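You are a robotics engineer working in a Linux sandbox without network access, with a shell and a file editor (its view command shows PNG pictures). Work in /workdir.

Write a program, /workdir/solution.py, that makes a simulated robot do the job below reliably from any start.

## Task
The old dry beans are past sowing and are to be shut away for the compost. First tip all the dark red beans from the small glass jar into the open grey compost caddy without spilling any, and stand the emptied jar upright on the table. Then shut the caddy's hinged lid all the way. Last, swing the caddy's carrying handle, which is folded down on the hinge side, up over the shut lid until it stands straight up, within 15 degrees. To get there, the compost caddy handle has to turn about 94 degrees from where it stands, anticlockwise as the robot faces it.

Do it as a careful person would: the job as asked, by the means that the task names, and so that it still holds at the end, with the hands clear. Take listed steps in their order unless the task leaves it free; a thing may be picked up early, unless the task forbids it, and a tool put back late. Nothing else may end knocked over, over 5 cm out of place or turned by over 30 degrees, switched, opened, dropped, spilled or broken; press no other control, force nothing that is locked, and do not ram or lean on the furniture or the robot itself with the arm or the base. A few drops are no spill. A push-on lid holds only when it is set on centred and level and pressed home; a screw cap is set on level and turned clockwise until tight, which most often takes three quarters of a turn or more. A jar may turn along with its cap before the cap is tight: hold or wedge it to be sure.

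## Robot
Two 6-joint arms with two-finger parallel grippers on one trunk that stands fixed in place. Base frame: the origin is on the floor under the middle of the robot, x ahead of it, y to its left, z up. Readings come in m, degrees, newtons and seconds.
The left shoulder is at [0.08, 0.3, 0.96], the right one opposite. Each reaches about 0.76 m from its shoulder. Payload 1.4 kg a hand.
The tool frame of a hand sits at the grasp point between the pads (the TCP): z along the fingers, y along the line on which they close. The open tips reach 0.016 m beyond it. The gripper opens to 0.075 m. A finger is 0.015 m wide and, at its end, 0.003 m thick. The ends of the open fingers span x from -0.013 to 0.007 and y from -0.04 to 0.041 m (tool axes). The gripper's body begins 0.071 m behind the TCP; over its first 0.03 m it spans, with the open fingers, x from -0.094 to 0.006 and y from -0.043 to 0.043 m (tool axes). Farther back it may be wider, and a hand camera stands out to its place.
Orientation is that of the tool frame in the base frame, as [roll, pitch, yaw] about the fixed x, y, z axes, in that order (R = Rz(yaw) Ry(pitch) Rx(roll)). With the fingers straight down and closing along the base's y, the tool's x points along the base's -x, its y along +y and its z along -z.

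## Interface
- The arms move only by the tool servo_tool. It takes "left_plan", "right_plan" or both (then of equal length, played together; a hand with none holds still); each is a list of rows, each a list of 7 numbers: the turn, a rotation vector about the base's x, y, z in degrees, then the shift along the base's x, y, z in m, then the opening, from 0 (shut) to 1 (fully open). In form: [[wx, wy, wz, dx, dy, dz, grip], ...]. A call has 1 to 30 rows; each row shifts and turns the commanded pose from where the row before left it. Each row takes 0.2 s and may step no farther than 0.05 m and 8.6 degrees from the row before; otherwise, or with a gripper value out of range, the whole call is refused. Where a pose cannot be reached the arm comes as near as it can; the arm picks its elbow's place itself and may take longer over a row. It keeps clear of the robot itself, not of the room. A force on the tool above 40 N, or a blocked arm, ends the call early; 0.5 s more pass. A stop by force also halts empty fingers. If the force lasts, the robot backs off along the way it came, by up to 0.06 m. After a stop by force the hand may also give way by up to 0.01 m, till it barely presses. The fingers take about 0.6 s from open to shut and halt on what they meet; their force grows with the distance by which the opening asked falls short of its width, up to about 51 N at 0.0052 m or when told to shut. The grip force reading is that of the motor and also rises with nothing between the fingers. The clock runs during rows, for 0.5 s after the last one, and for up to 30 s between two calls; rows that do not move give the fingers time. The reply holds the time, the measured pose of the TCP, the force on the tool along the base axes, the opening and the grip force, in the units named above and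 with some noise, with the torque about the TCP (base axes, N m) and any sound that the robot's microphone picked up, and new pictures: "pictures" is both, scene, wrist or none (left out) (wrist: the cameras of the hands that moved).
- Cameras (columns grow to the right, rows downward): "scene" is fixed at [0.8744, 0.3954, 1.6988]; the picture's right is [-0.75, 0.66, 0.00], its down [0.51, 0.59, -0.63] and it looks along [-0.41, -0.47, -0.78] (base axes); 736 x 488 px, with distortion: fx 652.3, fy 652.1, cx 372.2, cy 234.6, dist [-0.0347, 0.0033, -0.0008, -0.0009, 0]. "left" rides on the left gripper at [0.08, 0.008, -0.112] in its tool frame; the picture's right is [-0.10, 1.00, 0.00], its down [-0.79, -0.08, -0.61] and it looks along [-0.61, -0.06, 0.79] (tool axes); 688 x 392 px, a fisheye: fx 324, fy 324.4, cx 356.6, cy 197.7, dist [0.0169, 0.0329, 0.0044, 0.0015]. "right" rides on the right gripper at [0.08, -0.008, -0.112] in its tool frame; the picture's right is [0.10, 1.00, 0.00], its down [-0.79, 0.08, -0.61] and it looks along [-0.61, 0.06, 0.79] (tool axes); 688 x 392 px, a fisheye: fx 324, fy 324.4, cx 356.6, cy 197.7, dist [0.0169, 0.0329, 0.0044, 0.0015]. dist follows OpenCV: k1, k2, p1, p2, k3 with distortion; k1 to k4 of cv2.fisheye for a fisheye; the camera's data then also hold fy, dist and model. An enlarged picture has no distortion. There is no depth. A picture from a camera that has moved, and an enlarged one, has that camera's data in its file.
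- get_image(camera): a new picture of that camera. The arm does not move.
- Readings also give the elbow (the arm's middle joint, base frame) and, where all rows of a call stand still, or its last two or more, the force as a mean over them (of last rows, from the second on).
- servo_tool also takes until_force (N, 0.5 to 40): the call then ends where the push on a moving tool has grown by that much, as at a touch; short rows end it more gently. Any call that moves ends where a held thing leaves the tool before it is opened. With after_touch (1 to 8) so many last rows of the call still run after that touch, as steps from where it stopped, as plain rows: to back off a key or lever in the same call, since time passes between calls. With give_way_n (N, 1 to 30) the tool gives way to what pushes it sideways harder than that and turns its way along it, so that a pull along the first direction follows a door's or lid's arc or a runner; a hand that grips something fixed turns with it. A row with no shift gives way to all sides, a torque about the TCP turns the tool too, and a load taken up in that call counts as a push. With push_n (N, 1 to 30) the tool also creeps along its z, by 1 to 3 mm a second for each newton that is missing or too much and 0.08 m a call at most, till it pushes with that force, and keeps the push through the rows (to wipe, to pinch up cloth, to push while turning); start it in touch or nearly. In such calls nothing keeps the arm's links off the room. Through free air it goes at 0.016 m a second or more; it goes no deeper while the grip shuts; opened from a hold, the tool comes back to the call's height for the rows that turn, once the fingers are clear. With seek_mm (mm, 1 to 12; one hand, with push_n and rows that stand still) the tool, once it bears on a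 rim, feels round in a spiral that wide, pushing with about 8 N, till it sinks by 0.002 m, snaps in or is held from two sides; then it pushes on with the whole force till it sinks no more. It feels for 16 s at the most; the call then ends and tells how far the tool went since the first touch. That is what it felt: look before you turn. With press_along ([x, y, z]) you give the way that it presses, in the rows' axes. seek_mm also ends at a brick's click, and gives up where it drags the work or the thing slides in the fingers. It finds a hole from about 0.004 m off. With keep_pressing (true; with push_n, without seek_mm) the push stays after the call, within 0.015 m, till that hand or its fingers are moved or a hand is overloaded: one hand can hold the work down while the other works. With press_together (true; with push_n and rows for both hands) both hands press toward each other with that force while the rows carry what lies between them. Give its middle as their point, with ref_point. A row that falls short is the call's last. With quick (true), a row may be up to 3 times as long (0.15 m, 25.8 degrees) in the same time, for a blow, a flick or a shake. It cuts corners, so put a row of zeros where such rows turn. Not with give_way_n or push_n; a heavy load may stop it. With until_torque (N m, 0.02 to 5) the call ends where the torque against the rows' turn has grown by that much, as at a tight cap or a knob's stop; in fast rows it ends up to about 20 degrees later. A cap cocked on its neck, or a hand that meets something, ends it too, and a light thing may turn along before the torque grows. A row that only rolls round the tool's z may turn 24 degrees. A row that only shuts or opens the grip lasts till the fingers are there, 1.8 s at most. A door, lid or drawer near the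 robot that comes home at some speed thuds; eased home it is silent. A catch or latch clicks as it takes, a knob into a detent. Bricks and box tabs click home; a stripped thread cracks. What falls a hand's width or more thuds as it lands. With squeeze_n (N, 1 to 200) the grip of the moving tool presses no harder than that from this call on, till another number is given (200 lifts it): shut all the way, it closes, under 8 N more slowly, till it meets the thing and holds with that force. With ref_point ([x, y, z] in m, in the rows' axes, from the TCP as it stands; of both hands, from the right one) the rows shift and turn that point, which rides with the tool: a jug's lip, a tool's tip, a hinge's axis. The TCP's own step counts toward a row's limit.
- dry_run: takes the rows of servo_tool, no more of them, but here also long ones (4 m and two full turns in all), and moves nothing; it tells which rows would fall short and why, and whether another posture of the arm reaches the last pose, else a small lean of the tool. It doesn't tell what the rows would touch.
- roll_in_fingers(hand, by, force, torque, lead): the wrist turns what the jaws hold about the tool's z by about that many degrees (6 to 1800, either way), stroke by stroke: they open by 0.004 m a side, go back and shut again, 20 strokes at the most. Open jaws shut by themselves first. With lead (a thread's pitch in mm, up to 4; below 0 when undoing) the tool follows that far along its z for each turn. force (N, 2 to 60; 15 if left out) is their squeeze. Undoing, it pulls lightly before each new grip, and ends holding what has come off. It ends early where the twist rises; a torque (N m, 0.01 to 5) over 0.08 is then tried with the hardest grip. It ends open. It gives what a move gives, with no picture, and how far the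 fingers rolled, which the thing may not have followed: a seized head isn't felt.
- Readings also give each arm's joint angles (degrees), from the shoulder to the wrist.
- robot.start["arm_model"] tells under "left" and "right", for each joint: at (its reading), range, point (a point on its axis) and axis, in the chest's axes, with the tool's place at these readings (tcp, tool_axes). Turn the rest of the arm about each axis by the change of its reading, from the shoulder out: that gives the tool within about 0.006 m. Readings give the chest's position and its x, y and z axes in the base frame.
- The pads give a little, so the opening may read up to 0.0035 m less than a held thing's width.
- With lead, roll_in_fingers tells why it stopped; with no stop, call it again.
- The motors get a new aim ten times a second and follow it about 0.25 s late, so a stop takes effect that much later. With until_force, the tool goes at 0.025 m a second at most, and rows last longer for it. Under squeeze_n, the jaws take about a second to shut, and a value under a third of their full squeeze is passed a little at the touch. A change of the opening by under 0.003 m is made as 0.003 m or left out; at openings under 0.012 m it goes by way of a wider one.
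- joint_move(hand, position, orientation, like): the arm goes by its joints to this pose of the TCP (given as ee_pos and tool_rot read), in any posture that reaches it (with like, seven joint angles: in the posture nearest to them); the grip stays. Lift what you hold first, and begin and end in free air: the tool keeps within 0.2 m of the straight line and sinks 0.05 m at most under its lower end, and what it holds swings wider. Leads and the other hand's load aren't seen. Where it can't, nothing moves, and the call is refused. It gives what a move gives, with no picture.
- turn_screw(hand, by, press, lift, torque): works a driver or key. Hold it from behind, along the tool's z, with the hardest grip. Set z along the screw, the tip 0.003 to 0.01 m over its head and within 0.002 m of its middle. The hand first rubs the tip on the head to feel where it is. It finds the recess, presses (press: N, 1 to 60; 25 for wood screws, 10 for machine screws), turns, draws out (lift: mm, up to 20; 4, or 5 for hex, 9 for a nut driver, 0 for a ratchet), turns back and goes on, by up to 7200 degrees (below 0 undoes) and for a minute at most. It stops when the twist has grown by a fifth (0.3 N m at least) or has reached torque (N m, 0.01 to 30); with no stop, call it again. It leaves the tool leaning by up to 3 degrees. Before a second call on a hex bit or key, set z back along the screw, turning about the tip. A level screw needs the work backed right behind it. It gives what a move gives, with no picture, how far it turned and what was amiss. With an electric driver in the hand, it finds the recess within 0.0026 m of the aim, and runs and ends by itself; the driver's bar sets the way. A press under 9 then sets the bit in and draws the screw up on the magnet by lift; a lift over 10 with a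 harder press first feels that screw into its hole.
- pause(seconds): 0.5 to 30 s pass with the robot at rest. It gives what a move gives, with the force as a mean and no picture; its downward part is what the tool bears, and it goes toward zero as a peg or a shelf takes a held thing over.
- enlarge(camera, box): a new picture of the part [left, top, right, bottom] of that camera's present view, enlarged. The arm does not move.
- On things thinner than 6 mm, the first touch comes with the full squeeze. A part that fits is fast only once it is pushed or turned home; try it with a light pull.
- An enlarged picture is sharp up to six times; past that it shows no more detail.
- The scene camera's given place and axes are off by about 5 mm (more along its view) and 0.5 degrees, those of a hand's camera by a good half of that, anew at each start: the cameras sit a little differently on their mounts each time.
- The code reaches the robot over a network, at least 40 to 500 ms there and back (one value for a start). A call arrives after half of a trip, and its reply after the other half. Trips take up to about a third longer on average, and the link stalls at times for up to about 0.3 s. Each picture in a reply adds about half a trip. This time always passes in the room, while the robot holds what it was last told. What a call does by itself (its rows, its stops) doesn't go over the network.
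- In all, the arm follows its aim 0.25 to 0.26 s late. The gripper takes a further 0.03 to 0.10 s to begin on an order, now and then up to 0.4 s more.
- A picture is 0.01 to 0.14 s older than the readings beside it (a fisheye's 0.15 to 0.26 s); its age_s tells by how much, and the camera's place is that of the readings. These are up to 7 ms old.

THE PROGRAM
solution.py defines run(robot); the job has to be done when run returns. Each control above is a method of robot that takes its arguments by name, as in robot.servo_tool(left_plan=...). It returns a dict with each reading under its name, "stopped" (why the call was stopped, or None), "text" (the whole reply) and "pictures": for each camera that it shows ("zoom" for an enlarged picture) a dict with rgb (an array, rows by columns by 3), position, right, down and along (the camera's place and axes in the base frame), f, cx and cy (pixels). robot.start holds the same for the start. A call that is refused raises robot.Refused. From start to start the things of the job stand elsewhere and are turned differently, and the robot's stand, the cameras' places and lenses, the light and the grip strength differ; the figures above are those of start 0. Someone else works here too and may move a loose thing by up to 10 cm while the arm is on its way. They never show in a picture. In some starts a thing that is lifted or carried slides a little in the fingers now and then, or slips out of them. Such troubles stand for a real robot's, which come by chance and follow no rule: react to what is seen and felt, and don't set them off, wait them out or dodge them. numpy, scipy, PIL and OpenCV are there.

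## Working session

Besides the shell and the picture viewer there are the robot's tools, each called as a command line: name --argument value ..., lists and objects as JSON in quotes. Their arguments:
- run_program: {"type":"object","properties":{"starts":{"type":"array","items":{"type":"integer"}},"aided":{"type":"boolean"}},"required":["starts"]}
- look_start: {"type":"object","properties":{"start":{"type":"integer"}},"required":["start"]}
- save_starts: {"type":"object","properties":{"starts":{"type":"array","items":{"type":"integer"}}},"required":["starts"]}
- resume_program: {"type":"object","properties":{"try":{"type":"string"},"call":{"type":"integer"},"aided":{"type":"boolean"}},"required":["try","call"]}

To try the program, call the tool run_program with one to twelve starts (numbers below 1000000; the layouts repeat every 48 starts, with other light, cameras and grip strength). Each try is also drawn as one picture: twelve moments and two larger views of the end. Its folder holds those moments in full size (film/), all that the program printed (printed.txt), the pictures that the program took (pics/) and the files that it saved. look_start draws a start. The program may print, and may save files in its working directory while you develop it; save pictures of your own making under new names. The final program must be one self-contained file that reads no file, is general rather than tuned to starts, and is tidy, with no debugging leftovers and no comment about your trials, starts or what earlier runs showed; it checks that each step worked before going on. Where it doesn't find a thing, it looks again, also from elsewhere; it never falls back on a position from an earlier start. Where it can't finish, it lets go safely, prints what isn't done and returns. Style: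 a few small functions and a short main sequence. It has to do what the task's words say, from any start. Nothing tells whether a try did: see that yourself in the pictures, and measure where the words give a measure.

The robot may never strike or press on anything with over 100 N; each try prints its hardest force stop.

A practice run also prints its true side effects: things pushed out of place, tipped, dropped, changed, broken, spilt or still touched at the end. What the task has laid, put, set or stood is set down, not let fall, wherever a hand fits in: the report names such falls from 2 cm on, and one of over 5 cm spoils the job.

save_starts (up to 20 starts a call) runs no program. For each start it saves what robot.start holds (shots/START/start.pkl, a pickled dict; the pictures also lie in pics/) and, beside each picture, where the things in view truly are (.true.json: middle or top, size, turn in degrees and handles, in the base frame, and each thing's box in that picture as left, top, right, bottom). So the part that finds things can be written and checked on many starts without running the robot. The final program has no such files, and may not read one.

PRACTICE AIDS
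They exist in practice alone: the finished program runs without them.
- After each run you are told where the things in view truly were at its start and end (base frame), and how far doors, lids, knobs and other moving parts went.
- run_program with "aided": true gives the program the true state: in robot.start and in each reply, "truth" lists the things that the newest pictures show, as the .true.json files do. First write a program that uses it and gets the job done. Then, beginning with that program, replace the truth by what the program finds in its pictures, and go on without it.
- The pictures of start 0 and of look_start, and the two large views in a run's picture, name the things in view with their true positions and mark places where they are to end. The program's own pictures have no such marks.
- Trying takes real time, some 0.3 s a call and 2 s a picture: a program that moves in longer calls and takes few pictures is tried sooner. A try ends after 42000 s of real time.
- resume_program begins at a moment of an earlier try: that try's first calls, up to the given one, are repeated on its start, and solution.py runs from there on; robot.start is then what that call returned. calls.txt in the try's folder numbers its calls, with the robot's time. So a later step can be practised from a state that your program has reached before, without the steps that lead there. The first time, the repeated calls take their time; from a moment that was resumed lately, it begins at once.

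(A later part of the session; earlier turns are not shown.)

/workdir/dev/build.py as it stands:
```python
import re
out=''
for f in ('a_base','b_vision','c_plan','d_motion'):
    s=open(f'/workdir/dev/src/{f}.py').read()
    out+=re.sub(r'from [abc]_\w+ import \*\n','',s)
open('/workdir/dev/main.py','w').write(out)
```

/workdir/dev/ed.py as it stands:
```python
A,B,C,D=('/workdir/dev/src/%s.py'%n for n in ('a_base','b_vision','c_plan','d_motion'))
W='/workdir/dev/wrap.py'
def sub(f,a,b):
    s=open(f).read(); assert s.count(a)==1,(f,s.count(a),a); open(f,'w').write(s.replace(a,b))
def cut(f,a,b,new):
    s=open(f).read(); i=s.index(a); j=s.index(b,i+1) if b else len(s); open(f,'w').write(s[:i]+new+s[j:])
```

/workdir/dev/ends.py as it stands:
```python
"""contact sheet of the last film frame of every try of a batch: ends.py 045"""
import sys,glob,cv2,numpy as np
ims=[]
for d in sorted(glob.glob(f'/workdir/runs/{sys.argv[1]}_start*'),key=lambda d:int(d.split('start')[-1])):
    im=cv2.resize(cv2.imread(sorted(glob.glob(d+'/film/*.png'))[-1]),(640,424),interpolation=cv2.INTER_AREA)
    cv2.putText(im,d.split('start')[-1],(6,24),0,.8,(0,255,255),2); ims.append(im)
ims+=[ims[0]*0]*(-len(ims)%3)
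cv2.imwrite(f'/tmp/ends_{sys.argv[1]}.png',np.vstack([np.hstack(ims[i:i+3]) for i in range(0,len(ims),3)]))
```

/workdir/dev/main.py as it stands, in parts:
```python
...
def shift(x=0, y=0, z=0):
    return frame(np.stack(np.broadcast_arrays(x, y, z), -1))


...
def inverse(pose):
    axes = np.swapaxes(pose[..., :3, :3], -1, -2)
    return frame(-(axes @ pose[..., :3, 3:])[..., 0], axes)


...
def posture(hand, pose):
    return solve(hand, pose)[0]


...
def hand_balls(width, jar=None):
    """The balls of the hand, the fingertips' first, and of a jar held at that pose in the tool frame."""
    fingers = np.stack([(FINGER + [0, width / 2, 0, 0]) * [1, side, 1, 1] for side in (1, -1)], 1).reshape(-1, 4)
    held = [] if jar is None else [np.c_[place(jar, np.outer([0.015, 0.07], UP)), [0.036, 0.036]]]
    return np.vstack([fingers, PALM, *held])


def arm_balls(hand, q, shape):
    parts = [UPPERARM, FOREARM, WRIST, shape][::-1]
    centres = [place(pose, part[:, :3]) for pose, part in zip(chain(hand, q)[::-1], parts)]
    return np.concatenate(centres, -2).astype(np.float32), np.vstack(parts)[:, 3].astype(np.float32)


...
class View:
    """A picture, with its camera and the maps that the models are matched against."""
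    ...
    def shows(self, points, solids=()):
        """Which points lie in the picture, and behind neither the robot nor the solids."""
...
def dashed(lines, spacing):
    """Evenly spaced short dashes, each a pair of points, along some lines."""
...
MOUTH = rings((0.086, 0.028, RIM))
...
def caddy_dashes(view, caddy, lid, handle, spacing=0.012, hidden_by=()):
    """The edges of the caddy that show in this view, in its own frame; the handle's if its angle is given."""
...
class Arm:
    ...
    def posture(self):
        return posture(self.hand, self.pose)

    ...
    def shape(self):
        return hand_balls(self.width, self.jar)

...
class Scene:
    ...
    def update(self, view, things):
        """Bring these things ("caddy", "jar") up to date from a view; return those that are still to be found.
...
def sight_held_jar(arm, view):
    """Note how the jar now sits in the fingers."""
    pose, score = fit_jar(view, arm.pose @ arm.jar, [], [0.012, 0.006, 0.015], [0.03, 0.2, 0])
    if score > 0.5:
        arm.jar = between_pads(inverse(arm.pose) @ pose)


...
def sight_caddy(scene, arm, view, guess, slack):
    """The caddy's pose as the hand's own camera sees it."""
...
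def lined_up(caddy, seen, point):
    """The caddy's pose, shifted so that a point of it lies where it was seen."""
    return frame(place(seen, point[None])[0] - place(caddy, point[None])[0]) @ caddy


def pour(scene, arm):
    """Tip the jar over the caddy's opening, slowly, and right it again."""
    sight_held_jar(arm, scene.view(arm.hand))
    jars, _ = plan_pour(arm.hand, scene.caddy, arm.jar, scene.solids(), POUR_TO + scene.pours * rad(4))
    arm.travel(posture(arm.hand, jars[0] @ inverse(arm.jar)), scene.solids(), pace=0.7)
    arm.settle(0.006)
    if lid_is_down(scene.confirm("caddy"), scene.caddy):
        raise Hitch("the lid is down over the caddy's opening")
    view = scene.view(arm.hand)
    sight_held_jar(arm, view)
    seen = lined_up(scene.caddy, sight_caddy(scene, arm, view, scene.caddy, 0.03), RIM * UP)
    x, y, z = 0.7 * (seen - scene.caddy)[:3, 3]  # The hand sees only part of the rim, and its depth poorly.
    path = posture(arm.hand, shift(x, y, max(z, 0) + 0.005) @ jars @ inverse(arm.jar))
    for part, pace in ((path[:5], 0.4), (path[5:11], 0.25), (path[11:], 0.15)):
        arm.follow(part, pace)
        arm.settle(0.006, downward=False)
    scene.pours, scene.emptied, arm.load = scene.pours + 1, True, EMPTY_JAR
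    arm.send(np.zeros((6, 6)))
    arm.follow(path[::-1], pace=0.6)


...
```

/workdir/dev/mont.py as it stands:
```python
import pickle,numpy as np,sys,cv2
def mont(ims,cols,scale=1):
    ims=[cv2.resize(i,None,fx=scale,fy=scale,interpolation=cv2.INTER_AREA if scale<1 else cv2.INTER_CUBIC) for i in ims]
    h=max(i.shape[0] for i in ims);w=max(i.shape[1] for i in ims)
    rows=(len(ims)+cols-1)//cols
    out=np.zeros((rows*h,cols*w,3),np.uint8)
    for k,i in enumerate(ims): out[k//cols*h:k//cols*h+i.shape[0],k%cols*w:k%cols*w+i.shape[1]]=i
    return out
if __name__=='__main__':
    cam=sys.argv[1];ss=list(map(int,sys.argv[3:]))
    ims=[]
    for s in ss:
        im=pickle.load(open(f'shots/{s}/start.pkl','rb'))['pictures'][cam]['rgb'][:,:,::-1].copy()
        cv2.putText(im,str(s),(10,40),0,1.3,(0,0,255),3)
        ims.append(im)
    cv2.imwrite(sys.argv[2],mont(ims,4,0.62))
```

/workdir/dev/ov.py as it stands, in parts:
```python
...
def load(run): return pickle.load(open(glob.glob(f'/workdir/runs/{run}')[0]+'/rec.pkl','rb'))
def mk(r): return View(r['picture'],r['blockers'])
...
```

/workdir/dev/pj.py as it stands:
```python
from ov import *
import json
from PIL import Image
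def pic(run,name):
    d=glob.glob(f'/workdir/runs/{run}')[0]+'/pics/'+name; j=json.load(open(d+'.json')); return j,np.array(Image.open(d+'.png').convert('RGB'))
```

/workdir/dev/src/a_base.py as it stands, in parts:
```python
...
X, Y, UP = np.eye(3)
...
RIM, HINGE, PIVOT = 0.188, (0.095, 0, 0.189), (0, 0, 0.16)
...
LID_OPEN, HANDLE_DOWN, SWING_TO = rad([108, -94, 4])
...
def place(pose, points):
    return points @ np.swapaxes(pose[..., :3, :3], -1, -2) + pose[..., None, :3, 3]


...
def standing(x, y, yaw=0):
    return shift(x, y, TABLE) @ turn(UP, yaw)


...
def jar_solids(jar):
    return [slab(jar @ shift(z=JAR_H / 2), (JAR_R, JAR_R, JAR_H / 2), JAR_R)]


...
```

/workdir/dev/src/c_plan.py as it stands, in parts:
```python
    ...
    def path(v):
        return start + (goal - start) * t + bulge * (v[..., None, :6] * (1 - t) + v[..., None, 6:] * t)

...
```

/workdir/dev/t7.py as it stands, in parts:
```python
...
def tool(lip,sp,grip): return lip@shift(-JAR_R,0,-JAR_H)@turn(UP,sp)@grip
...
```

View /tmp/p4.png

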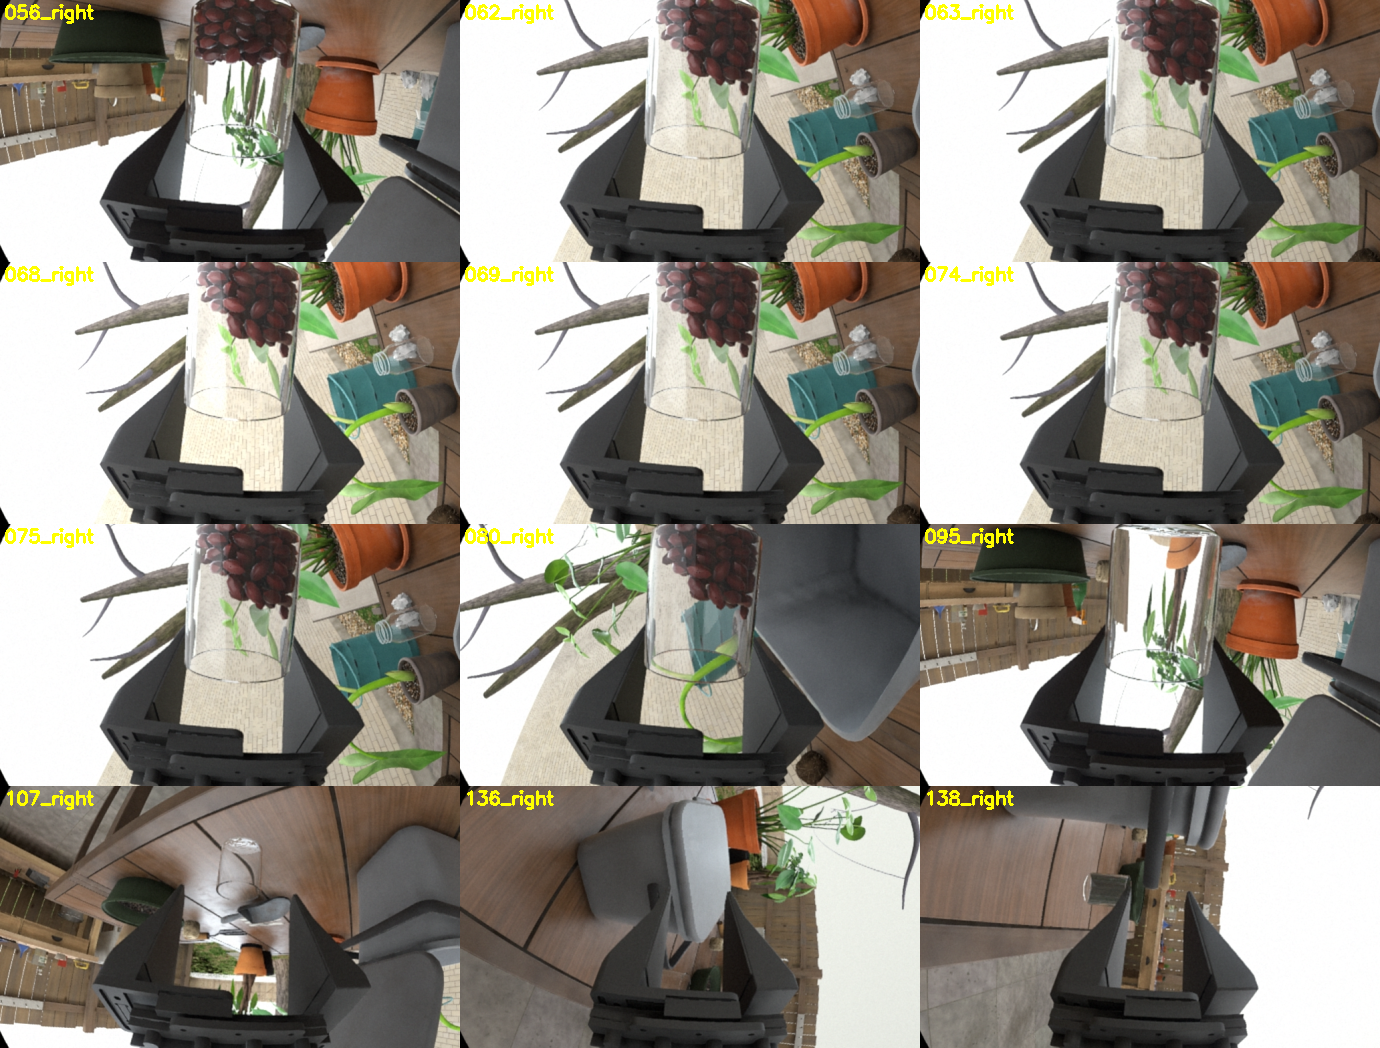

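View /tmp/ends_050.png

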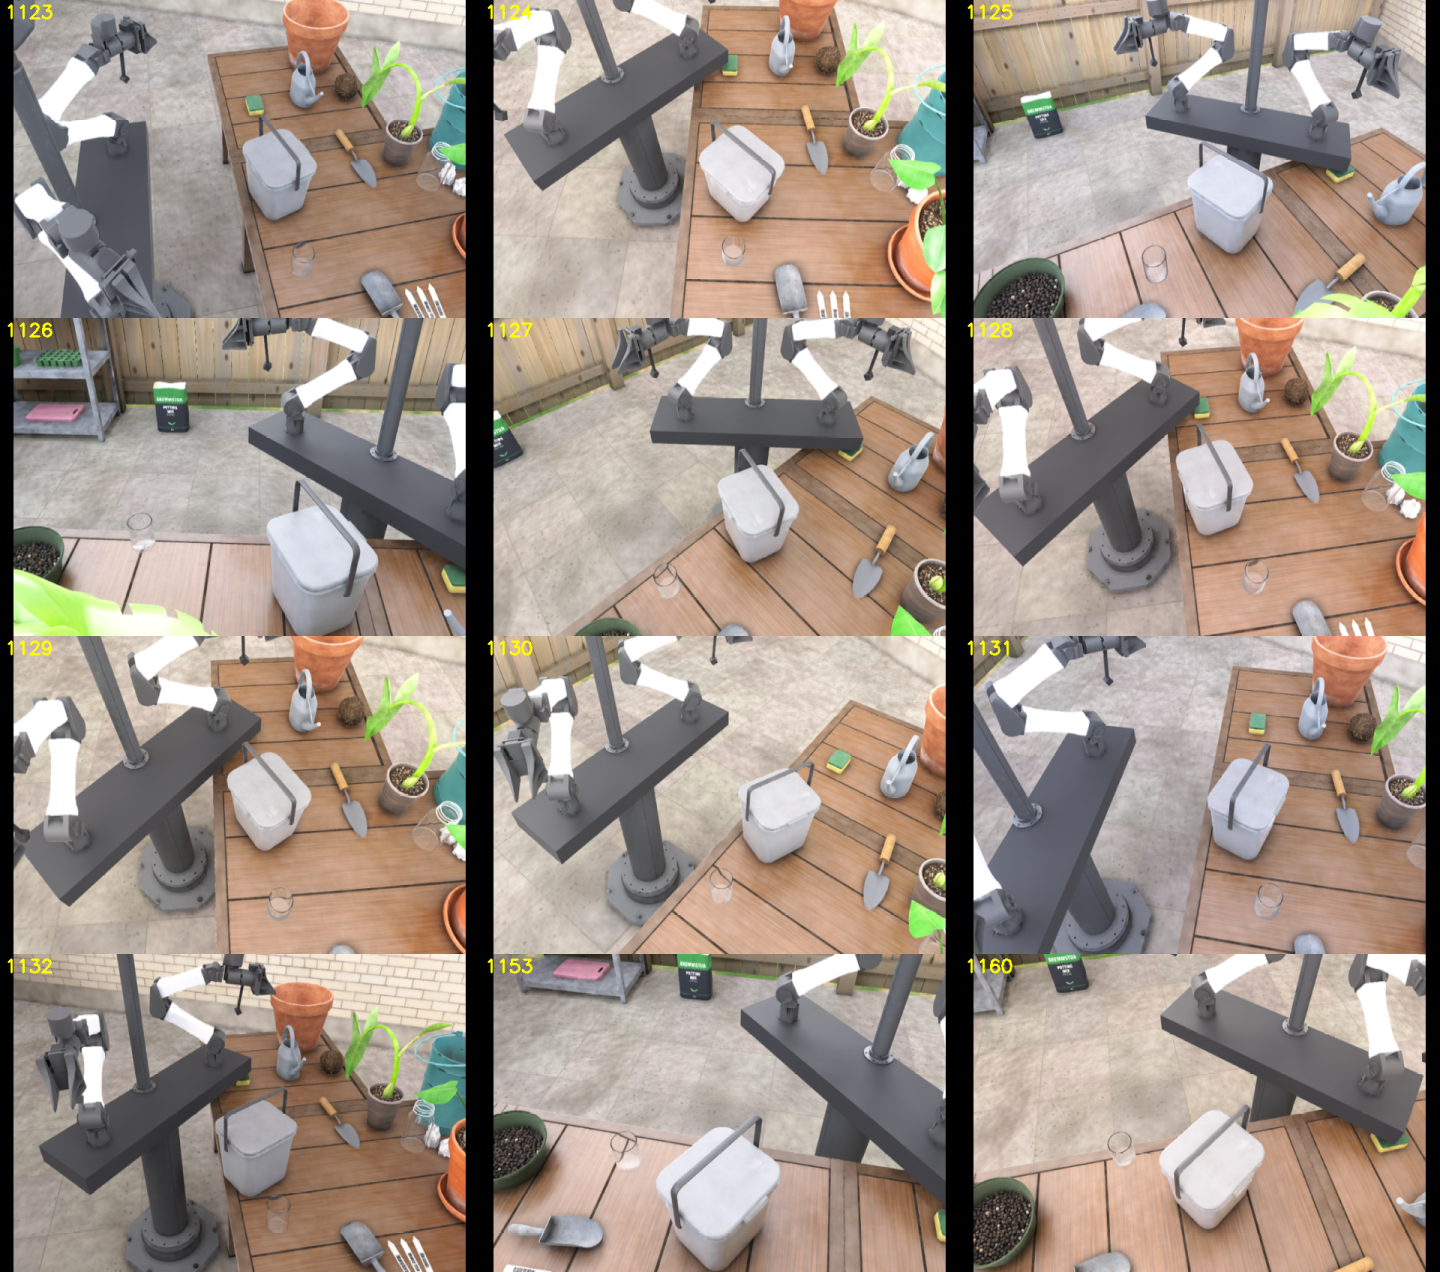

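```bash
cd /workdir/dev; cat > nd.py <<'EOF'
from ov import *
import os,re
out=[]
for d in sorted(glob.glob('/workdir/runs/03[2-9]_start*')+glob.glob('/workdir/runs/04[0-2]_start*')):
    if not os.path.exists(d+'/rec.pkl'): continue
    for r in pickle.load(open(d+'/rec.pkl','rb')):
        if r['camera']=='scene' or r['held'] is None or len(r['fits'])<2 or r['step']!='empty_jar': continue
        v=mk(r); n=len(caddy_dashes(v,r['caddy'],LID_OPEN,HANDLE_DOWN,.005,jar_solids(r['held'])))
        m=int(v.shows(place(r['caddy'],dashed(MOUTH,.005)[:,0]),jar_solids(r['held'])).sum())
        g,f,sc=r['fits'][-1]; e=(place(f,RIM*UP[None])-place(r['caddy'],RIM*UP[None]))[0]*1e3
        out.append((n,m,sc*100,*e))
o=np.array(sorted(out)); np.set_printoptions(precision=0); print(len(o)); print(o[:14]); print(np.percentile(o,[5,25,50,75,95],axis=0))
import pj
for nm in ('062_right','068_right','074_right','080_right'):
    j,rgb=pj.pic('050_start1153',nm); v=View({**j,'rgb':rgb},[]); print(nm,len(caddy_dashes(v,standing(.618,.129,np.arctan2(-.127,.03)),LID_OPEN,HANDLE_DOWN,.005)))
EOF
OMP_NUM_THREADS=1 python nd.py
```

```text
104
[[ 83.  40.  82.  -6.   3.   1.]
 [ 83.  40.  95.  -7.  -4.  -5.]
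 [ 87.  42. 115.   9. -20.  -1.]
 [ 89.  41.  91.  -8.   6. -12.]
 [105.  51. 111.   1.  -8. -11.]
 [109.  53. 111.  10.  -8.  -9.]
 [112.  54. 105.  13. -18. -27.]
 [120.  43.  66. -27.   5. -22.]
 [129.  42.  80.   4.  -8. -17.]
 [129.  60. 102. -24.  19.   8.]
 [130.  54. 113.  15.  -2.   2.]
 [131.  58.  98.  12. -19. -27.]
 [132.  54.  90. -15.   8.  -4.]
 [132.  61. 105.   5.  10.  22.]]
[[109.  42.  72. -13. -17. -23.]
 [158.  50.  82.  -5.  -2.  -7.]
 [211.  55.  88.   4.   4.   1.]
 [266.  64.  99.   9.   9.   7.]
 [322.  81. 111.  22.  19.  16.]]
062_right 0
068_right 0
074_right 0
080_right 186
```

View /tmp/stray.png

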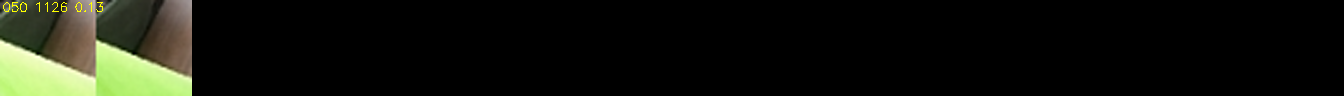

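```bash
cd /workdir/dev; cat > e1_tmp.py <<'EOF'
from ed import *
sub(D,'''def pour(scene, arm):''','''def aim_pour(scene, arm):
    """The shift that lines the pour up with the caddy as the hand's own camera sees it, if it is in that one's view."""
    view, seen = scene.view(arm.hand), scene.caddy
    sight_held_jar(arm, view)
    if len(caddy_dashes(view, seen, scene.lid, scene.handle, hidden_by=jar_solids(arm.pose @ arm.jar))) > 25:
        seen = lined_up(scene.caddy, sight_caddy(scene, arm, view, scene.caddy, 0.03), RIM * UP)
    x, y, z = 0.7 * (seen - scene.caddy)[:3, 3]  # The hand sees only part of the rim, and its depth poorly.
    return shift(x, y, max(z, 0) + 0.005)


def pour(scene, arm):''')
cut(D,'''    view = scene.view(arm.hand)
    sight_held_jar(arm, view)
    seen = lined_up(scene.caddy, sight_caddy(scene, arm, view, scene.caddy, 0.03), RIM * UP)''','    for part, pace in','''    offset = aim_pour(scene, arm)
    path = posture(arm.hand, offset @ jars @ inverse(arm.jar))
''')
EOF
python e1_tmp.py && python build.py && awk 'length>120' main.py; rm e1_tmp.py; grep -n "def aim_pour" -A 28 main.py; cat > nd2.py <<'EOF'
from pj import *
O={**pickle.load(open('/tmp/ps_c55m_0.pkl','rb')),**pickle.load(open('/tmp/ps_c55m_1.pkl','rb'))}; ns=[]
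for k,o in sorted(O.items()):
    j,rgb=pic('050_start1153','000_'+o['hand']); s=1 if o['hand']=='right' else -1; tool=o['jars'][0]@inverse(o['held']); R=tool[:3,:3]
    j.update(position=place(tool,np.array([[.08,-s*.008,-.112]]))[0],right=R@[s*.1,1,0],down=R@[-.79,s*.08,-.61],along=R@[-.61,s*.06,.79])
    v=View({**j,'rgb':rgb},[arm_balls(o['hand'],posture(o['hand'],tool),hand_balls(.066))])
    ns.append((len(caddy_dashes(v,o['cad'],LID_OPEN,HANDLE_DOWN,hidden_by=jar_solids(o['jars'][0]))),k,round(float(o['price']),1)))
print(sorted(ns)[:14]); print(sorted(ns,key=lambda n:-n[2])[:12])
EOF
OMP_NUM_THREADS=1 python nd2.py; cp main.py ../solution.py; cp -r src src_051
```

```text
1196:def aim_pour(scene, arm):
1197-    """The shift that lines the pour up with the caddy as the hand's own camera sees it, if it is in that one's view."""
1198-    view, seen = scene.view(arm.hand), scene.caddy
1199-    sight_held_jar(arm, view)
1200-    if len(caddy_dashes(view, seen, scene.lid, scene.handle, hidden_by=jar_solids(arm.pose @ arm.jar))) > 25:
1201-        seen = lined_up(scene.caddy, sight_caddy(scene, arm, view, scene.caddy, 0.03), RIM * UP)
1202-    x, y, z = 0.7 * (seen - scene.caddy)[:3, 3]  # The hand sees only part of the rim, and its depth poorly.
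1203-    return shift(x, y, max(z, 0) + 0.005)
1204-
1205-
1206-def pour(scene, arm):
1207-    """Tip the jar over the caddy's opening, slowly, and right it again."""
1208-    sight_held_jar(arm, scene.view(arm.hand))
1209-    jars, _ = plan_pour(arm.hand, scene.caddy, arm.jar, scene.solids(), POUR_TO + scene.pours * rad(4))
1210-    arm.travel(posture(arm.hand, jars[0] @ inverse(arm.jar)), scene.solids(), pace=0.7)
1211-    arm.settle(0.006)
1212-    if lid_is_down(scene.confirm("caddy"), scene.caddy):
1213-        raise Hitch("the lid is down over the caddy's opening")
1214-    offset = aim_pour(scene, arm)
1215-    path = posture(arm.hand, offset @ jars @ inverse(arm.jar))
1216-    for part, pace in ((path[:5], 0.4), (path[5:11], 0.25), (path[11:], 0.15)):
1217-        arm.follow(part, pace)
1218-        arm.settle(0.006, downward=False)
1219-    scene.pours, scene.emptied, arm.load = scene.pours + 1, True, EMPTY_JAR
1220-    arm.send(np.zeros((6, 6)))
1221-    arm.follow(path[::-1], pace=0.6)
1222-
1223-
1224-def put_back(scene, arm):
[(0, 1, 10.6), (13, 11, 9.1), (30, 27, 11.0), (36, 0, 1.6), (41, 8, 0.9), (43, 26, 5.7), (50, 43, 5.8), (57, 19, 3.3), (74, 3, 5.2), (75, 45, 2.0), (92, 33, 2.1), (96, 22, 1.5), (108, 16, 1.1), (108, 30, 5.4)]
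[(30, 27, 11.0), (0, 1, 10.6), (13, 11, 9.1), (167, 44, 7.1), (165, 32, 6.3), (50, 43, 5.8), (43, 26, 5.7), (108, 30, 5.4), (74, 3, 5.2), (110, 39, 4.2), (57, 19, 3.3), (162, 14, 3.1)]
```

run_program --starts '[1201,1163,1179,1148,1136,1147,1178,1134,1155,1143,1133,1135]'

```text
start 1201: the program ran to its end; ended at 240 s after 101 calls; force stops 0; side effects: none; picture: runs/051_start1201/film.png
truly, at the start (base frame, m): jar of bean seeds middle [0.732, -0.159, 0.783], turned 53.0 degrees; compost caddy middle [0.618, 0.129, 0.834], turned -167.0 degrees; patio table top [0.718, 0.173, 0.74], turned -45.0 degrees; compost caddy lid middle [0.648, 0.002, 1.019], turned to 108.0 degrees (shut 0.0, open 108.0); compost caddy handle middle [0.639, 0.038, 0.893], turned to -94.0 degrees (shut -94.0, open 94.0); garden trowel middle [0.647, 0.428, 0.755], turned -37.0 degrees; sponge middle [0.152, 0.456, 0.756]; watering can middle [0.332, 0.601, 0.846], turned 135.0 degrees; leaf stalk middle [0.65, 0.61, 1.02], turned to -0.0 degrees (shut 0.0, open 60.0); elephant ear plant middle [0.778, 0.523, 0.898], turned -45.0 degrees; grey clay pot middle [0.777, 0.524, 0.812], turned -45.0 degrees
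truly, at the end (base frame, m): jar of bean seeds middle [0.731, -0.161, 0.783], turned 54.0 degrees; compost caddy middle [0.618, 0.13, 0.834], turned -167.0 degrees; patio table top [0.718, 0.173, 0.74], turned -45.0 degrees; compost caddy lid middle [0.618, 0.131, 0.935], turned to -0.0 degrees (shut 0.0, open 108.0); compost caddy handle middle [0.618, 0.13, 0.994], turned to 0.4 degrees (shut -94.0, open 94.0); watering can middle [0.332, 0.601, 0.846], turned 135.0 degrees; sponge middle [0.152, 0.456, 0.756]
truly, parts that move: compost caddy lid turns from 0 (shut) to 108 (open) degrees: 108 at the start, -0 to 108 on the way, -0 at the end; compost caddy handle turns from -94 (shut) to 94 (open) degrees: -94 at the start, -94 to 0.4 on the way, 0.4 at the end; leaf stalk turns from 0 (shut) to 60 (open) degrees: -0 at the start, -0 to -0 on the way, -0 at the end; leaf stalk turns from 0 (shut) to 60 (open) degrees: -0 at the start, -0 to -0 on the way, -0 at the end; leaf stalk turns from 0 (shut) to 60 (open) degrees: 0 at the start, 0 to 0 on the way, 0 at the end; leaf stalk turns from 0 (shut) to 60 (open) degrees: -0 at the start, -0 to -0 on the way, -0 at the end

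start 1163: the program ran to its end; ended at 278 s after 127 calls; force stops 0; side effects: none; picture: runs/051_start1163/film.png
truly, at the start (base frame, m): jar of bean seeds middle [0.75, 0.001, 0.783], turned 148.0 degrees; compost caddy middle [0.579, 0.181, 0.834], turned -163.0 degrees; patio table top [0.718, 0.173, 0.74], turned -45.0 degrees; compost caddy lid middle [0.617, 0.056, 1.019], turned to 108.0 degrees (shut 0.0, open 108.0); compost caddy handle middle [0.606, 0.091, 0.893], turned to -94.0 degrees (shut -94.0, open 94.0); garden trowel middle [0.647, 0.428, 0.755], turned -37.0 degrees; sponge middle [0.152, 0.456, 0.756]; watering can middle [0.332, 0.601, 0.846], turned 135.0 degrees; leaf stalk middle [0.65, 0.61, 1.02], turned to -0.0 degrees (shut 0.0, open 60.0); elephant ear plant middle [0.778, 0.523, 0.898], turned -45.0 degrees; grey clay pot middle [0.777, 0.524, 0.812], turned -45.0 degrees
truly, at the end (base frame, m): jar of bean seeds middle [0.7, -0.031, 0.783], turned 138.0 degrees; compost caddy middle [0.579, 0.181, 0.834], turned -163.0 degrees; patio table top [0.718, 0.173, 0.74], turned -45.0 degrees; compost caddy lid middle [0.579, 0.182, 0.935], turned to -0.0 degrees (shut 0.0, open 108.0); compost caddy handle middle [0.579, 0.181, 0.994], turned to 0.1 degrees (shut -94.0, open 94.0); watering can middle [0.332, 0.601, 0.846], turned 135.0 degrees; sponge middle [0.152, 0.456, 0.756]
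truly, parts that move: compost caddy lid turns from 0 (shut) to 108 (open) degrees: 108 at the start, -0 to 108 on the way, -0 at the end; compost caddy handle turns from -94 (shut) to 94 (open) degrees: -94 at the start, -94 to 0.1 on the way, 0.1 at the end; leaf stalk turns from 0 (shut) to 60 (open) degrees: -0 at the start, -0 to -0 on the way, -0 at the end; leaf stalk turns from 0 (shut) to 60 (open) degrees: 0 at the start, 0 to 0 on the way, 0 at the end; leaf stalk turns from 0 (shut) to 60 (open) degrees: -0 at the start, -0 to -0 on the way, -0 at the end; leaf stalk turns from 0 (shut) to 60 (open) degrees: -0 at the start, -0 to -0 on the way, -0 at the end

start 1179: the program ran to its end; ended at 254 s after 95 calls; force stops 0; side effects: none; picture: runs/051_start1179/film.png
truly, at the start (base frame, m): jar of bean seeds middle [0.704, -0.107, 0.783], turned -9.0 degrees; compost caddy middle [0.617, 0.137, 0.834], turned 69.0 degrees; patio table top [0.83, 0.065, 0.74], turned -90.0 degrees; compost caddy lid middle [0.496, 0.184, 1.019], turned to 108.0 degrees (shut 0.0, open 108.0); compost caddy handle middle [0.53, 0.171, 0.893], turned to -94.0 degrees (shut -94.0, open 94.0); green mixing tub middle [0.66, -0.5, 0.776], turned -90.0 degrees
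truly, at the end (base frame, m): jar of bean seeds middle [0.704, -0.104, 0.783], turned -8.0 degrees; compost caddy middle [0.619, 0.138, 0.834], turned 69.0 degrees; patio table top [0.83, 0.065, 0.74], turned -90.0 degrees; compost caddy lid middle [0.62, 0.138, 0.935], turned to -0.0 degrees (shut 0.0, open 108.0); compost caddy handle middle [0.625, 0.136, 0.994], turned to 3.9 degrees (shut -94.0, open 94.0)
truly, parts that move: compost caddy lid turns from 0 (shut) to 108 (open) degrees: 108 at the start, -0 to 108 on the way, -0 at the end; compost caddy handle turns from -94 (shut) to 94 (open) degrees: -94 at the start, -94 to 3.9 on the way, 3.9 at the end

start 1148: the program ran to its end; ended at 244 s after 95 calls; force stops 0; side effects: none; picture: runs/051_start1148/film.png
truly, at the start (base frame, m): jar of bean seeds middle [0.634, -0.151, 0.783], turned -110.0 degrees; compost caddy middle [0.608, 0.051, 0.834], turned 65.0 degrees; patio table top [0.78, 0.015, 0.74], turned -90.0 degrees; compost caddy lid middle [0.49, 0.106, 1.019], turned to 108.0 degrees (shut 0.0, open 108.0); compost caddy handle middle [0.523, 0.09, 0.893], turned to -94.0 degrees (shut -94.0, open 94.0); green mixing tub middle [0.61, -0.55, 0.776], turned -90.0 degrees; sponge middle [0.58, 0.615, 0.756]; soil scoop middle [0.78, -0.32, 0.761], turned -80.0 degrees
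truly, at the end (base frame, m): jar of bean seeds middle [0.637, -0.151, 0.783], turned -115.0 degrees; compost caddy middle [0.608, 0.051, 0.834], turned 65.0 degrees; patio table top [0.78, 0.015, 0.74], turned -90.0 degrees; compost caddy lid middle [0.609, 0.05, 0.935], turned to -0.0 degrees (shut 0.0, open 108.0); compost caddy handle middle [0.605, 0.053, 0.994], turned to -2.4 degrees (shut -94.0, open 94.0)
truly, parts that move: compost caddy lid turns from 0 (shut) to 108 (open) degrees: 108 at the start, -0 to 108 on the way, -0 at the end; compost caddy handle turns from -94 (shut) to 94 (open) degrees: -94 at the start, -94 to -2.4 on the way, -2.4 at the end; leaf stalk turns from 0 (shut) to 60 (open) degrees: -0 at the start, -0 to -0 on the way, -0 at the end; leaf stalk turns from 0 (shut) to 60 (open) degrees: 0 at the start, 0 to 0 on the way, 0 at the end; leaf stalk turns from 0 (shut) to 60 (open) degrees: -0 at the start, -0 to -0 on the way, -0 at the end

start 1136: the program ran to its end; ended at 236 s after 89 calls; force stops 0; side effects: none; picture: runs/051_start1136/film.png
truly, at the start (base frame, m): jar of bean seeds middle [0.657, -0.105, 0.783], turned 100.0 degrees; compost caddy middle [0.612, 0.125, 0.834], turned 45.0 degrees; patio table top [0.83, 0.065, 0.74], turned -90.0 degrees; compost caddy lid middle [0.522, 0.217, 1.02], turned to 107.0 degrees (shut 0.0, open 108.0); compost caddy handle middle [0.546, 0.192, 0.893], turned to -94.0 degrees (shut -94.0, open 94.0); green mixing tub middle [0.66, -0.5, 0.776], turned -90.0 degrees
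truly, at the end (base frame, m): jar of bean seeds middle [0.661, -0.104, 0.783], turned 100.0 degrees; compost caddy middle [0.612, 0.125, 0.834], turned 45.0 degrees; compost caddy lid middle [0.613, 0.124, 0.935], turned to -0.0 degrees (shut 0.0, open 108.0); compost caddy handle middle [0.607, 0.13, 0.994], turned to -4.4 degrees (shut -94.0, open 94.0)
truly, parts that move: compost caddy lid turns from 0 (shut) to 108 (open) degrees: 107 at the start, -0 to 108 on the way, -0 at the end; compost caddy handle turns from -94 (shut) to 94 (open) degrees: -94 at the start, -94 to -4.4 on the way, -4.4 at the end

start 1147: the program ran to its end; ended at 282 s after 127 calls; force stops 0; side effects: none; picture: runs/051_start1147/film.png
truly, at the start (base frame, m): jar of bean seeds middle [0.742, -0.209, 0.783], turned 70.0 degrees; compost caddy middle [0.653, 0.04, 0.834], turned 66.0 degrees; patio table top [0.88, 0.015, 0.74], turned -90.0 degrees; compost caddy lid middle [0.534, 0.093, 1.019], turned to 108.0 degrees (shut 0.0, open 108.0); compost caddy handle middle [0.568, 0.078, 0.893], turned to -94.0 degrees (shut -94.0, open 94.0); green mixing tub middle [0.71, -0.55, 0.776], turned -90.0 degrees; sponge middle [0.68, 0.615, 0.756]
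truly, at the end (base frame, m): jar of bean seeds middle [0.741, -0.209, 0.783], turned 63.0 degrees; compost caddy middle [0.653, 0.04, 0.834], turned 66.0 degrees; patio table top [0.88, 0.015, 0.74], turned -90.0 degrees; compost caddy lid middle [0.654, 0.039, 0.935], turned to -0.0 degrees (shut 0.0, open 108.0); compost caddy handle middle [0.654, 0.04, 0.994], turned to 0.1 degrees (shut -94.0, open 94.0)
truly, parts that move: compost caddy lid turns from 0 (shut) to 108 (open) degrees: 108 at the start, -0 to 108 on the way, -0 at the end; compost caddy handle turns from -94 (shut) to 94 (open) degrees: -94 at the start, -94 to 0.1 on the way, 0.1 at the end
empty_jar: the right arm stopped in row 12 (right hand): the held thing left the tool; the commanded pose is now the measured one

start 1178: the program ran to its end; ended at 225 s after 96 calls; force stops 0; side effects: none; picture: runs/051_start1178/film.png
truly, at the start (base frame, m): jar of bean seeds middle [0.597, -0.179, 0.783], turned 57.0 degrees; compost caddy middle [0.613, 0.094, 0.834], turned 67.0 degrees; compost caddy lid middle [0.493, 0.145, 1.019], turned to 108.0 degrees (shut 0.0, open 108.0); compost caddy handle middle [0.527, 0.131, 0.893], turned to -94.0 degrees (shut -94.0, open 94.0); sponge middle [0.63, 0.565, 0.756]; green mixing tub middle [0.66, -0.6, 0.776], turned -90.0 degrees
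truly, at the end (base frame, m): jar of bean seeds middle [0.599, -0.176, 0.783], turned 60.0 degrees; compost caddy middle [0.613, 0.094, 0.834], turned 67.0 degrees; compost caddy lid middle [0.614, 0.094, 0.935], turned to -0.0 degrees (shut 0.0, open 108.0); compost caddy handle middle [0.614, 0.094, 0.994], turned to 0.6 degrees (shut -94.0, open 94.0)
truly, parts that move: compost caddy lid turns from 0 (shut) to 108 (open) degrees: 108 at the start, -0 to 108 on the way, -0 at the end; compost caddy handle turns from -94 (shut) to 94 (open) degrees: -94 at the start, -94 to 0.6 on the way, 0.6 at the end

start 1134: the program ran to its end; ended at 261 s after 119 calls; force stops 0; side effects: none; picture: runs/051_start1134/film.png
truly, at the start (base frame, m): jar of bean seeds middle [0.691, -0.211, 0.783], turned -98.0 degrees; compost caddy middle [0.586, 0.103, 0.834], turned 135.0 degrees; compost caddy lid middle [0.494, 0.01, 1.019], turned to 108.0 degrees (shut 0.0, open 108.0); compost caddy handle middle [0.52, 0.037, 0.893], turned to -94.0 degrees (shut -94.0, open 94.0); garden trowel middle [0.612, 0.393, 0.755], turned -37.0 degrees; watering can middle [0.297, 0.566, 0.846], turned 135.0 degrees; sponge middle [0.117, 0.421, 0.756]; leaf stalk middle [0.615, 0.575, 1.02], turned to -0.0 degrees (shut 0.0, open 60.0); elephant ear plant middle [0.743, 0.488, 0.898], turned -45.0 degrees; grey clay pot middle [0.742, 0.488, 0.812], turned -45.0 degrees
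truly, at the end (base frame, m): jar of bean seeds middle [0.695, -0.207, 0.783], turned -97.0 degrees; compost caddy middle [0.589, 0.104, 0.834], turned 134.0 degrees; compost caddy lid middle [0.59, 0.104, 0.935], turned to -0.0 degrees (shut 0.0, open 108.0); compost caddy handle middle [0.584, 0.099, 0.994], turned to -4.2 degrees (shut -94.0, open 94.0); sponge middle [0.117, 0.421, 0.756]
truly, parts that move: compost caddy lid turns from 0 (shut) to 108 (open) degrees: 108 at the start, -0 to 108 on the way, -0 at the end; compost caddy handle turns from -94 (shut) to 94 (open) degrees: -94 at the start, -94 to -4.2 on the way, -4.2 at the end; leaf stalk turns from 0 (shut) to 60 (open) degrees: -0 at the start, -0 to -0 on the way, 0 at the end; leaf stalk turns from 0 (shut) to 60 (open) degrees: -0 at the start, -0 to -0 on the way, -0 at the end; leaf stalk turns from 0 (shut) to 60 (open) degrees: -0 at the start, -0 to -0 on the way, -0 at the end; leaf stalk turns from 0 (shut) to 60 (open) degrees: 0 at the start, 0 to 0 on the way, 0 at the end

start 1155: the program ran to its end; ended at 237 s after 94 calls; force stops 0; side effects: none; picture: runs/051_start1155/film.png
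truly, at the start (base frame, m): jar of bean seeds middle [0.687, -0.183, 0.783], turned 32.0 degrees; compost caddy middle [0.629, 0.084, 0.834], turned 153.0 degrees; patio table top [0.682, 0.138, 0.74], turned -45.0 degrees; compost caddy lid middle [0.57, -0.033, 1.019], turned to 108.0 degrees (shut 0.0, open 108.0); compost caddy handle middle [0.587, 0.0, 0.893], turned to -94.0 degrees (shut -94.0, open 94.0); garden trowel middle [0.612, 0.393, 0.755], turned -37.0 degrees; watering can middle [0.297, 0.566, 0.846], turned 135.0 degrees; sponge middle [0.117, 0.421, 0.756]; leaf stalk middle [0.615, 0.575, 1.02], turned to -0.0 degrees (shut 0.0, open 60.0); elephant ear plant middle [0.743, 0.488, 0.898], turned -45.0 degrees; grey clay pot middle [0.742, 0.488, 0.812], turned -45.0 degrees
truly, at the end (base frame, m): jar of bean seeds middle [0.688, -0.182, 0.783], turned 32.0 degrees; compost caddy middle [0.637, 0.082, 0.834], turned 152.0 degrees; patio table top [0.682, 0.138, 0.74], turned -45.0 degrees; compost caddy lid middle [0.637, 0.083, 0.935], turned to -0.0 degrees (shut 0.0, open 108.0); compost caddy handle middle [0.636, 0.08, 0.994], turned to -1.4 degrees (shut -94.0, open 94.0); watering can middle [0.297, 0.566, 0.846], turned 135.0 degrees; sponge middle [0.117, 0.421, 0.756]
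truly, parts that move: compost caddy lid turns from 0 (shut) to 108 (open) degrees: 108 at the start, -0 to 108 on the way, -0 at the end; compost caddy handle turns from -94 (shut) to 94 (open) degrees: -94 at the start, -94 to -1.4 on the way, -1.4 at the end; leaf stalk turns from 0 (shut) to 60 (open) degrees: -0 at the start, -0 to -0 on the way, -0 at the end; leaf stalk turns from 0 (shut) to 60 (open) degrees: -0 at the start, -0 to -0 on the way, -0 at the end; leaf stalk turns from 0 (shut) to 60 (open) degrees: -0 at the start, -0 to -0 on the way, -0 at the end; leaf stalk turns from 0 (shut) to 60 (open) degrees: 0 at the start, 0 to 0 on the way, 0 at the end; leaf stalk turns from 0 (shut) to 60 (open) degrees: 0 at the start, 0 to 0 on the way, 0 at the end; leaf stalk turns from 0 (shut) to 60 (open) degrees: -0 at the start, -0 to -0 on the way, -0 at the end

start 1143: the program ran to its end; ended at 251 s after 101 calls; force stops 0; side effects: none; picture: runs/051_start1143/film.png
truly, at the start (base frame, m): jar of bean seeds middle [0.764, -0.212, 0.783], turned -4.0 degrees; compost caddy middle [0.648, 0.093, 0.834], turned -28.0 degrees; compost caddy lid middle [0.709, 0.208, 1.019], turned to 108.0 degrees (shut 0.0, open 108.0); compost caddy handle middle [0.692, 0.176, 0.893], turned to -94.0 degrees (shut -94.0, open 94.0); garden trowel middle [0.647, 0.428, 0.755], turned -37.0 degrees; sponge middle [0.152, 0.456, 0.756]; watering can middle [0.332, 0.601, 0.846], turned 135.0 degrees; leaf stalk middle [0.65, 0.61, 1.02], turned to -0.0 degrees (shut 0.0, open 60.0); elephant ear plant middle [0.778, 0.523, 0.898], turned -45.0 degrees; grey clay pot middle [0.777, 0.524, 0.812], turned -45.0 degrees
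truly, at the end (base frame, m): jar of bean seeds middle [0.768, -0.207, 0.783], turned -7.0 degrees; compost caddy middle [0.648, 0.093, 0.834], turned -28.0 degrees; compost caddy lid middle [0.647, 0.092, 0.935], turned to -0.0 degrees (shut 0.0, open 108.0); compost caddy handle middle [0.649, 0.094, 0.994], turned to -0.8 degrees (shut -94.0, open 94.0); watering can middle [0.332, 0.601, 0.846], turned 135.0 degrees; sponge middle [0.152, 0.456, 0.756]
truly, parts that move: compost caddy lid turns from 0 (shut) to 108 (open) degrees: 108 at the start, -0 to 108 on the way, -0 at the end; compost caddy handle turns from -94 (shut) to 94 (open) degrees: -94 at the start, -94 to -0.8 on the way, -0.8 at the end; leaf stalk turns from 0 (shut) to 60 (open) degrees: -0 at the start, -0 to -0 on the way, -0 at the end; leaf stalk turns from 0 (shut) to 60 (open) degrees: 0 at the start, 0 to 0 on the way, 0 at the end; leaf stalk turns from 0 (shut) to 60 (open) degrees: -0 at the start, -0 to -0 on the way, -0 at the end; leaf stalk turns from 0 (shut) to 60 (open) degrees: -0 at the start, -0 to -0 on the way, -0 at the end; pail handle turns from 104 (shut) to 0 (open) degrees: 104 at the start, 104 to 104 on the way, 104 at the end; leaf stalk turns from 0 (shut) to 60 (open) degrees: -0 at the start, -0 to -0 on the way, -0 at the end

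start 1133: the program ran to its end; ended at 267 s after 118 calls; force stops 0; side effects: none; picture: runs/051_start1133/film.png
truly, at the start (base frame, m): jar of bean seeds middle [0.769, -0.043, 0.783], turned 29.0 degrees; compost caddy middle [0.579, 0.087, 0.834], turned -53.0 degrees; patio table top [0.682, 0.209, 0.74], turned -45.0 degrees; compost caddy lid middle [0.683, 0.165, 1.019], turned to 108.0 degrees (shut 0.0, open 108.0); compost caddy handle middle [0.654, 0.143, 0.893], turned to -94.0 degrees (shut -94.0, open 94.0); garden trowel middle [0.612, 0.464, 0.755], turned -37.0 degrees; watering can middle [0.297, 0.636, 0.846], turned 135.0 degrees; leaf stalk middle [0.615, 0.646, 1.02], turned to -0.0 degrees (shut 0.0, open 60.0); elephant ear plant middle [0.743, 0.558, 0.898], turned -45.0 degrees; grey clay pot middle [0.742, 0.559, 0.812], turned -45.0 degrees
truly, at the end (base frame, m): jar of bean seeds middle [0.719, -0.069, 0.783], turned 16.0 degrees; compost caddy middle [0.579, 0.087, 0.834], turned -53.0 degrees; patio table top [0.682, 0.209, 0.74], turned -45.0 degrees; compost caddy lid middle [0.578, 0.086, 0.935], turned to -0.0 degrees (shut 0.0, open 108.0); compost caddy handle middle [0.581, 0.088, 0.994], turned to -1.2 degrees (shut -94.0, open 94.0); watering can middle [0.297, 0.636, 0.846], turned 135.0 degrees; leaf stalk middle [0.615, 0.646, 1.02], turned to -0.0 degrees (shut 0.0, open 60.0)
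truly, parts that move: compost caddy lid turns from 0 (shut) to 108 (open) degrees: 108 at the start, -0 to 108 on the way, -0 at the end; compost caddy handle turns from -94 (shut) to 94 (open) degrees: -94 at the start, -94 to -1.2 on the way, -1.2 at the end; leaf stalk turns from 0 (shut) to 60 (open) degrees: -0 at the start, -0 to -0 on the way, -0 at the end; leaf stalk turns from 0 (shut) to 60 (open) degrees: -0 at the start, -0 to -0 on the way, -0 at the end; leaf stalk turns from 0 (shut) to 60 (open) degrees: -0 at the start, -0 to -0 on the way, -0 at the end; leaf stalk turns from 0 (shut) to 60 (open) degrees: 0 at the start, 0 to 0 on the way, 0 at the end; leaf stalk turns from 0 (shut) to 60 (open) degrees: -0 at the start, -0 to -0 on the way, -0 at the end; leaf stalk turns from 0 (shut) to 60 (open) degrees: 0 at the start, 0 to 0 on the way, 0 at the end

start 1135: the program ran to its end; ended at 234 s after 95 calls; force stops 0; side effects: none; picture: runs/051_start1135/film.png
truly, at the start (base frame, m): jar of bean seeds middle [0.708, -0.094, 0.783], turned 35.0 degrees; compost caddy middle [0.44, 0.059, 0.834], turned -113.0 degrees; patio table top [0.647, 0.173, 0.74], turned -45.0 degrees; compost caddy lid middle [0.56, 0.009, 1.019], turned to 108.0 degrees (shut 0.0, open 108.0); compost caddy handle middle [0.526, 0.023, 0.893], turned to -94.0 degrees (shut -94.0, open 94.0); garden trowel middle [0.577, 0.428, 0.755], turned -37.0 degrees; watering can middle [0.262, 0.601, 0.846], turned 135.0 degrees; sponge middle [0.081, 0.456, 0.756]; leaf stalk middle [0.579, 0.61, 1.02], turned to -0.0 degrees (shut 0.0, open 60.0); elephant ear plant middle [0.707, 0.523, 0.898], turned -45.0 degrees; grey clay pot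 middle [0.707, 0.524, 0.812], turned -45.0 degrees
truly, at the end (base frame, m): jar of bean seeds middle [0.713, -0.094, 0.783], turned 27.0 degrees; compost caddy middle [0.439, 0.06, 0.834], turned -113.0 degrees; compost caddy lid middle [0.439, 0.06, 0.935], turned to -0.0 degrees (shut 0.0, open 108.0); compost caddy handle middle [0.439, 0.06, 0.994], turned to 0.3 degrees (shut -94.0, open 94.0); watering can middle [0.262, 0.601, 0.846], turned 135.0 degrees; leaf stalk middle [0.579, 0.61, 1.02], turned to -0.0 degrees (shut 0.0, open 60.0); sponge middle [0.081, 0.456, 0.756]
truly, parts that move: compost caddy lid turns from 0 (shut) to 108 (open) degrees: 108 at the start, -0 to 108 on the way, -0 at the end; compost caddy handle turns from -94 (shut) to 94 (open) degrees: -94 at the start, -94 to 0.3 on the way, 0.3 at the end; leaf stalk turns from 0 (shut) to 60 (open) degrees: -0 at the start, -0 to -0 on the way, -0 at the end
```

```bash
cd /workdir; rm -f /tmp/stray.png; OMP_NUM_THREADS=1 python dev/stray.py 051; python dev/ends.py 051; python - <<'EOF'
import cv2,os,numpy as np
e=cv2.imread('/tmp/ends_051.png')
if os.path.exists('/tmp/stray.png'):
    s=cv2.imread('/tmp/stray.png'); e=np.vstack([e,cv2.copyMakeBorder(s,0,0,0,e.shape[1]-s.shape[1],cv2.BORDER_CONSTANT)])
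cv2.imwrite('/tmp/ends_051.png',e)
EOF
```

```text
051_start1133 368 102 3 0.11
051_start1133 349 118 19 0.17
12 tries 2 spots
```

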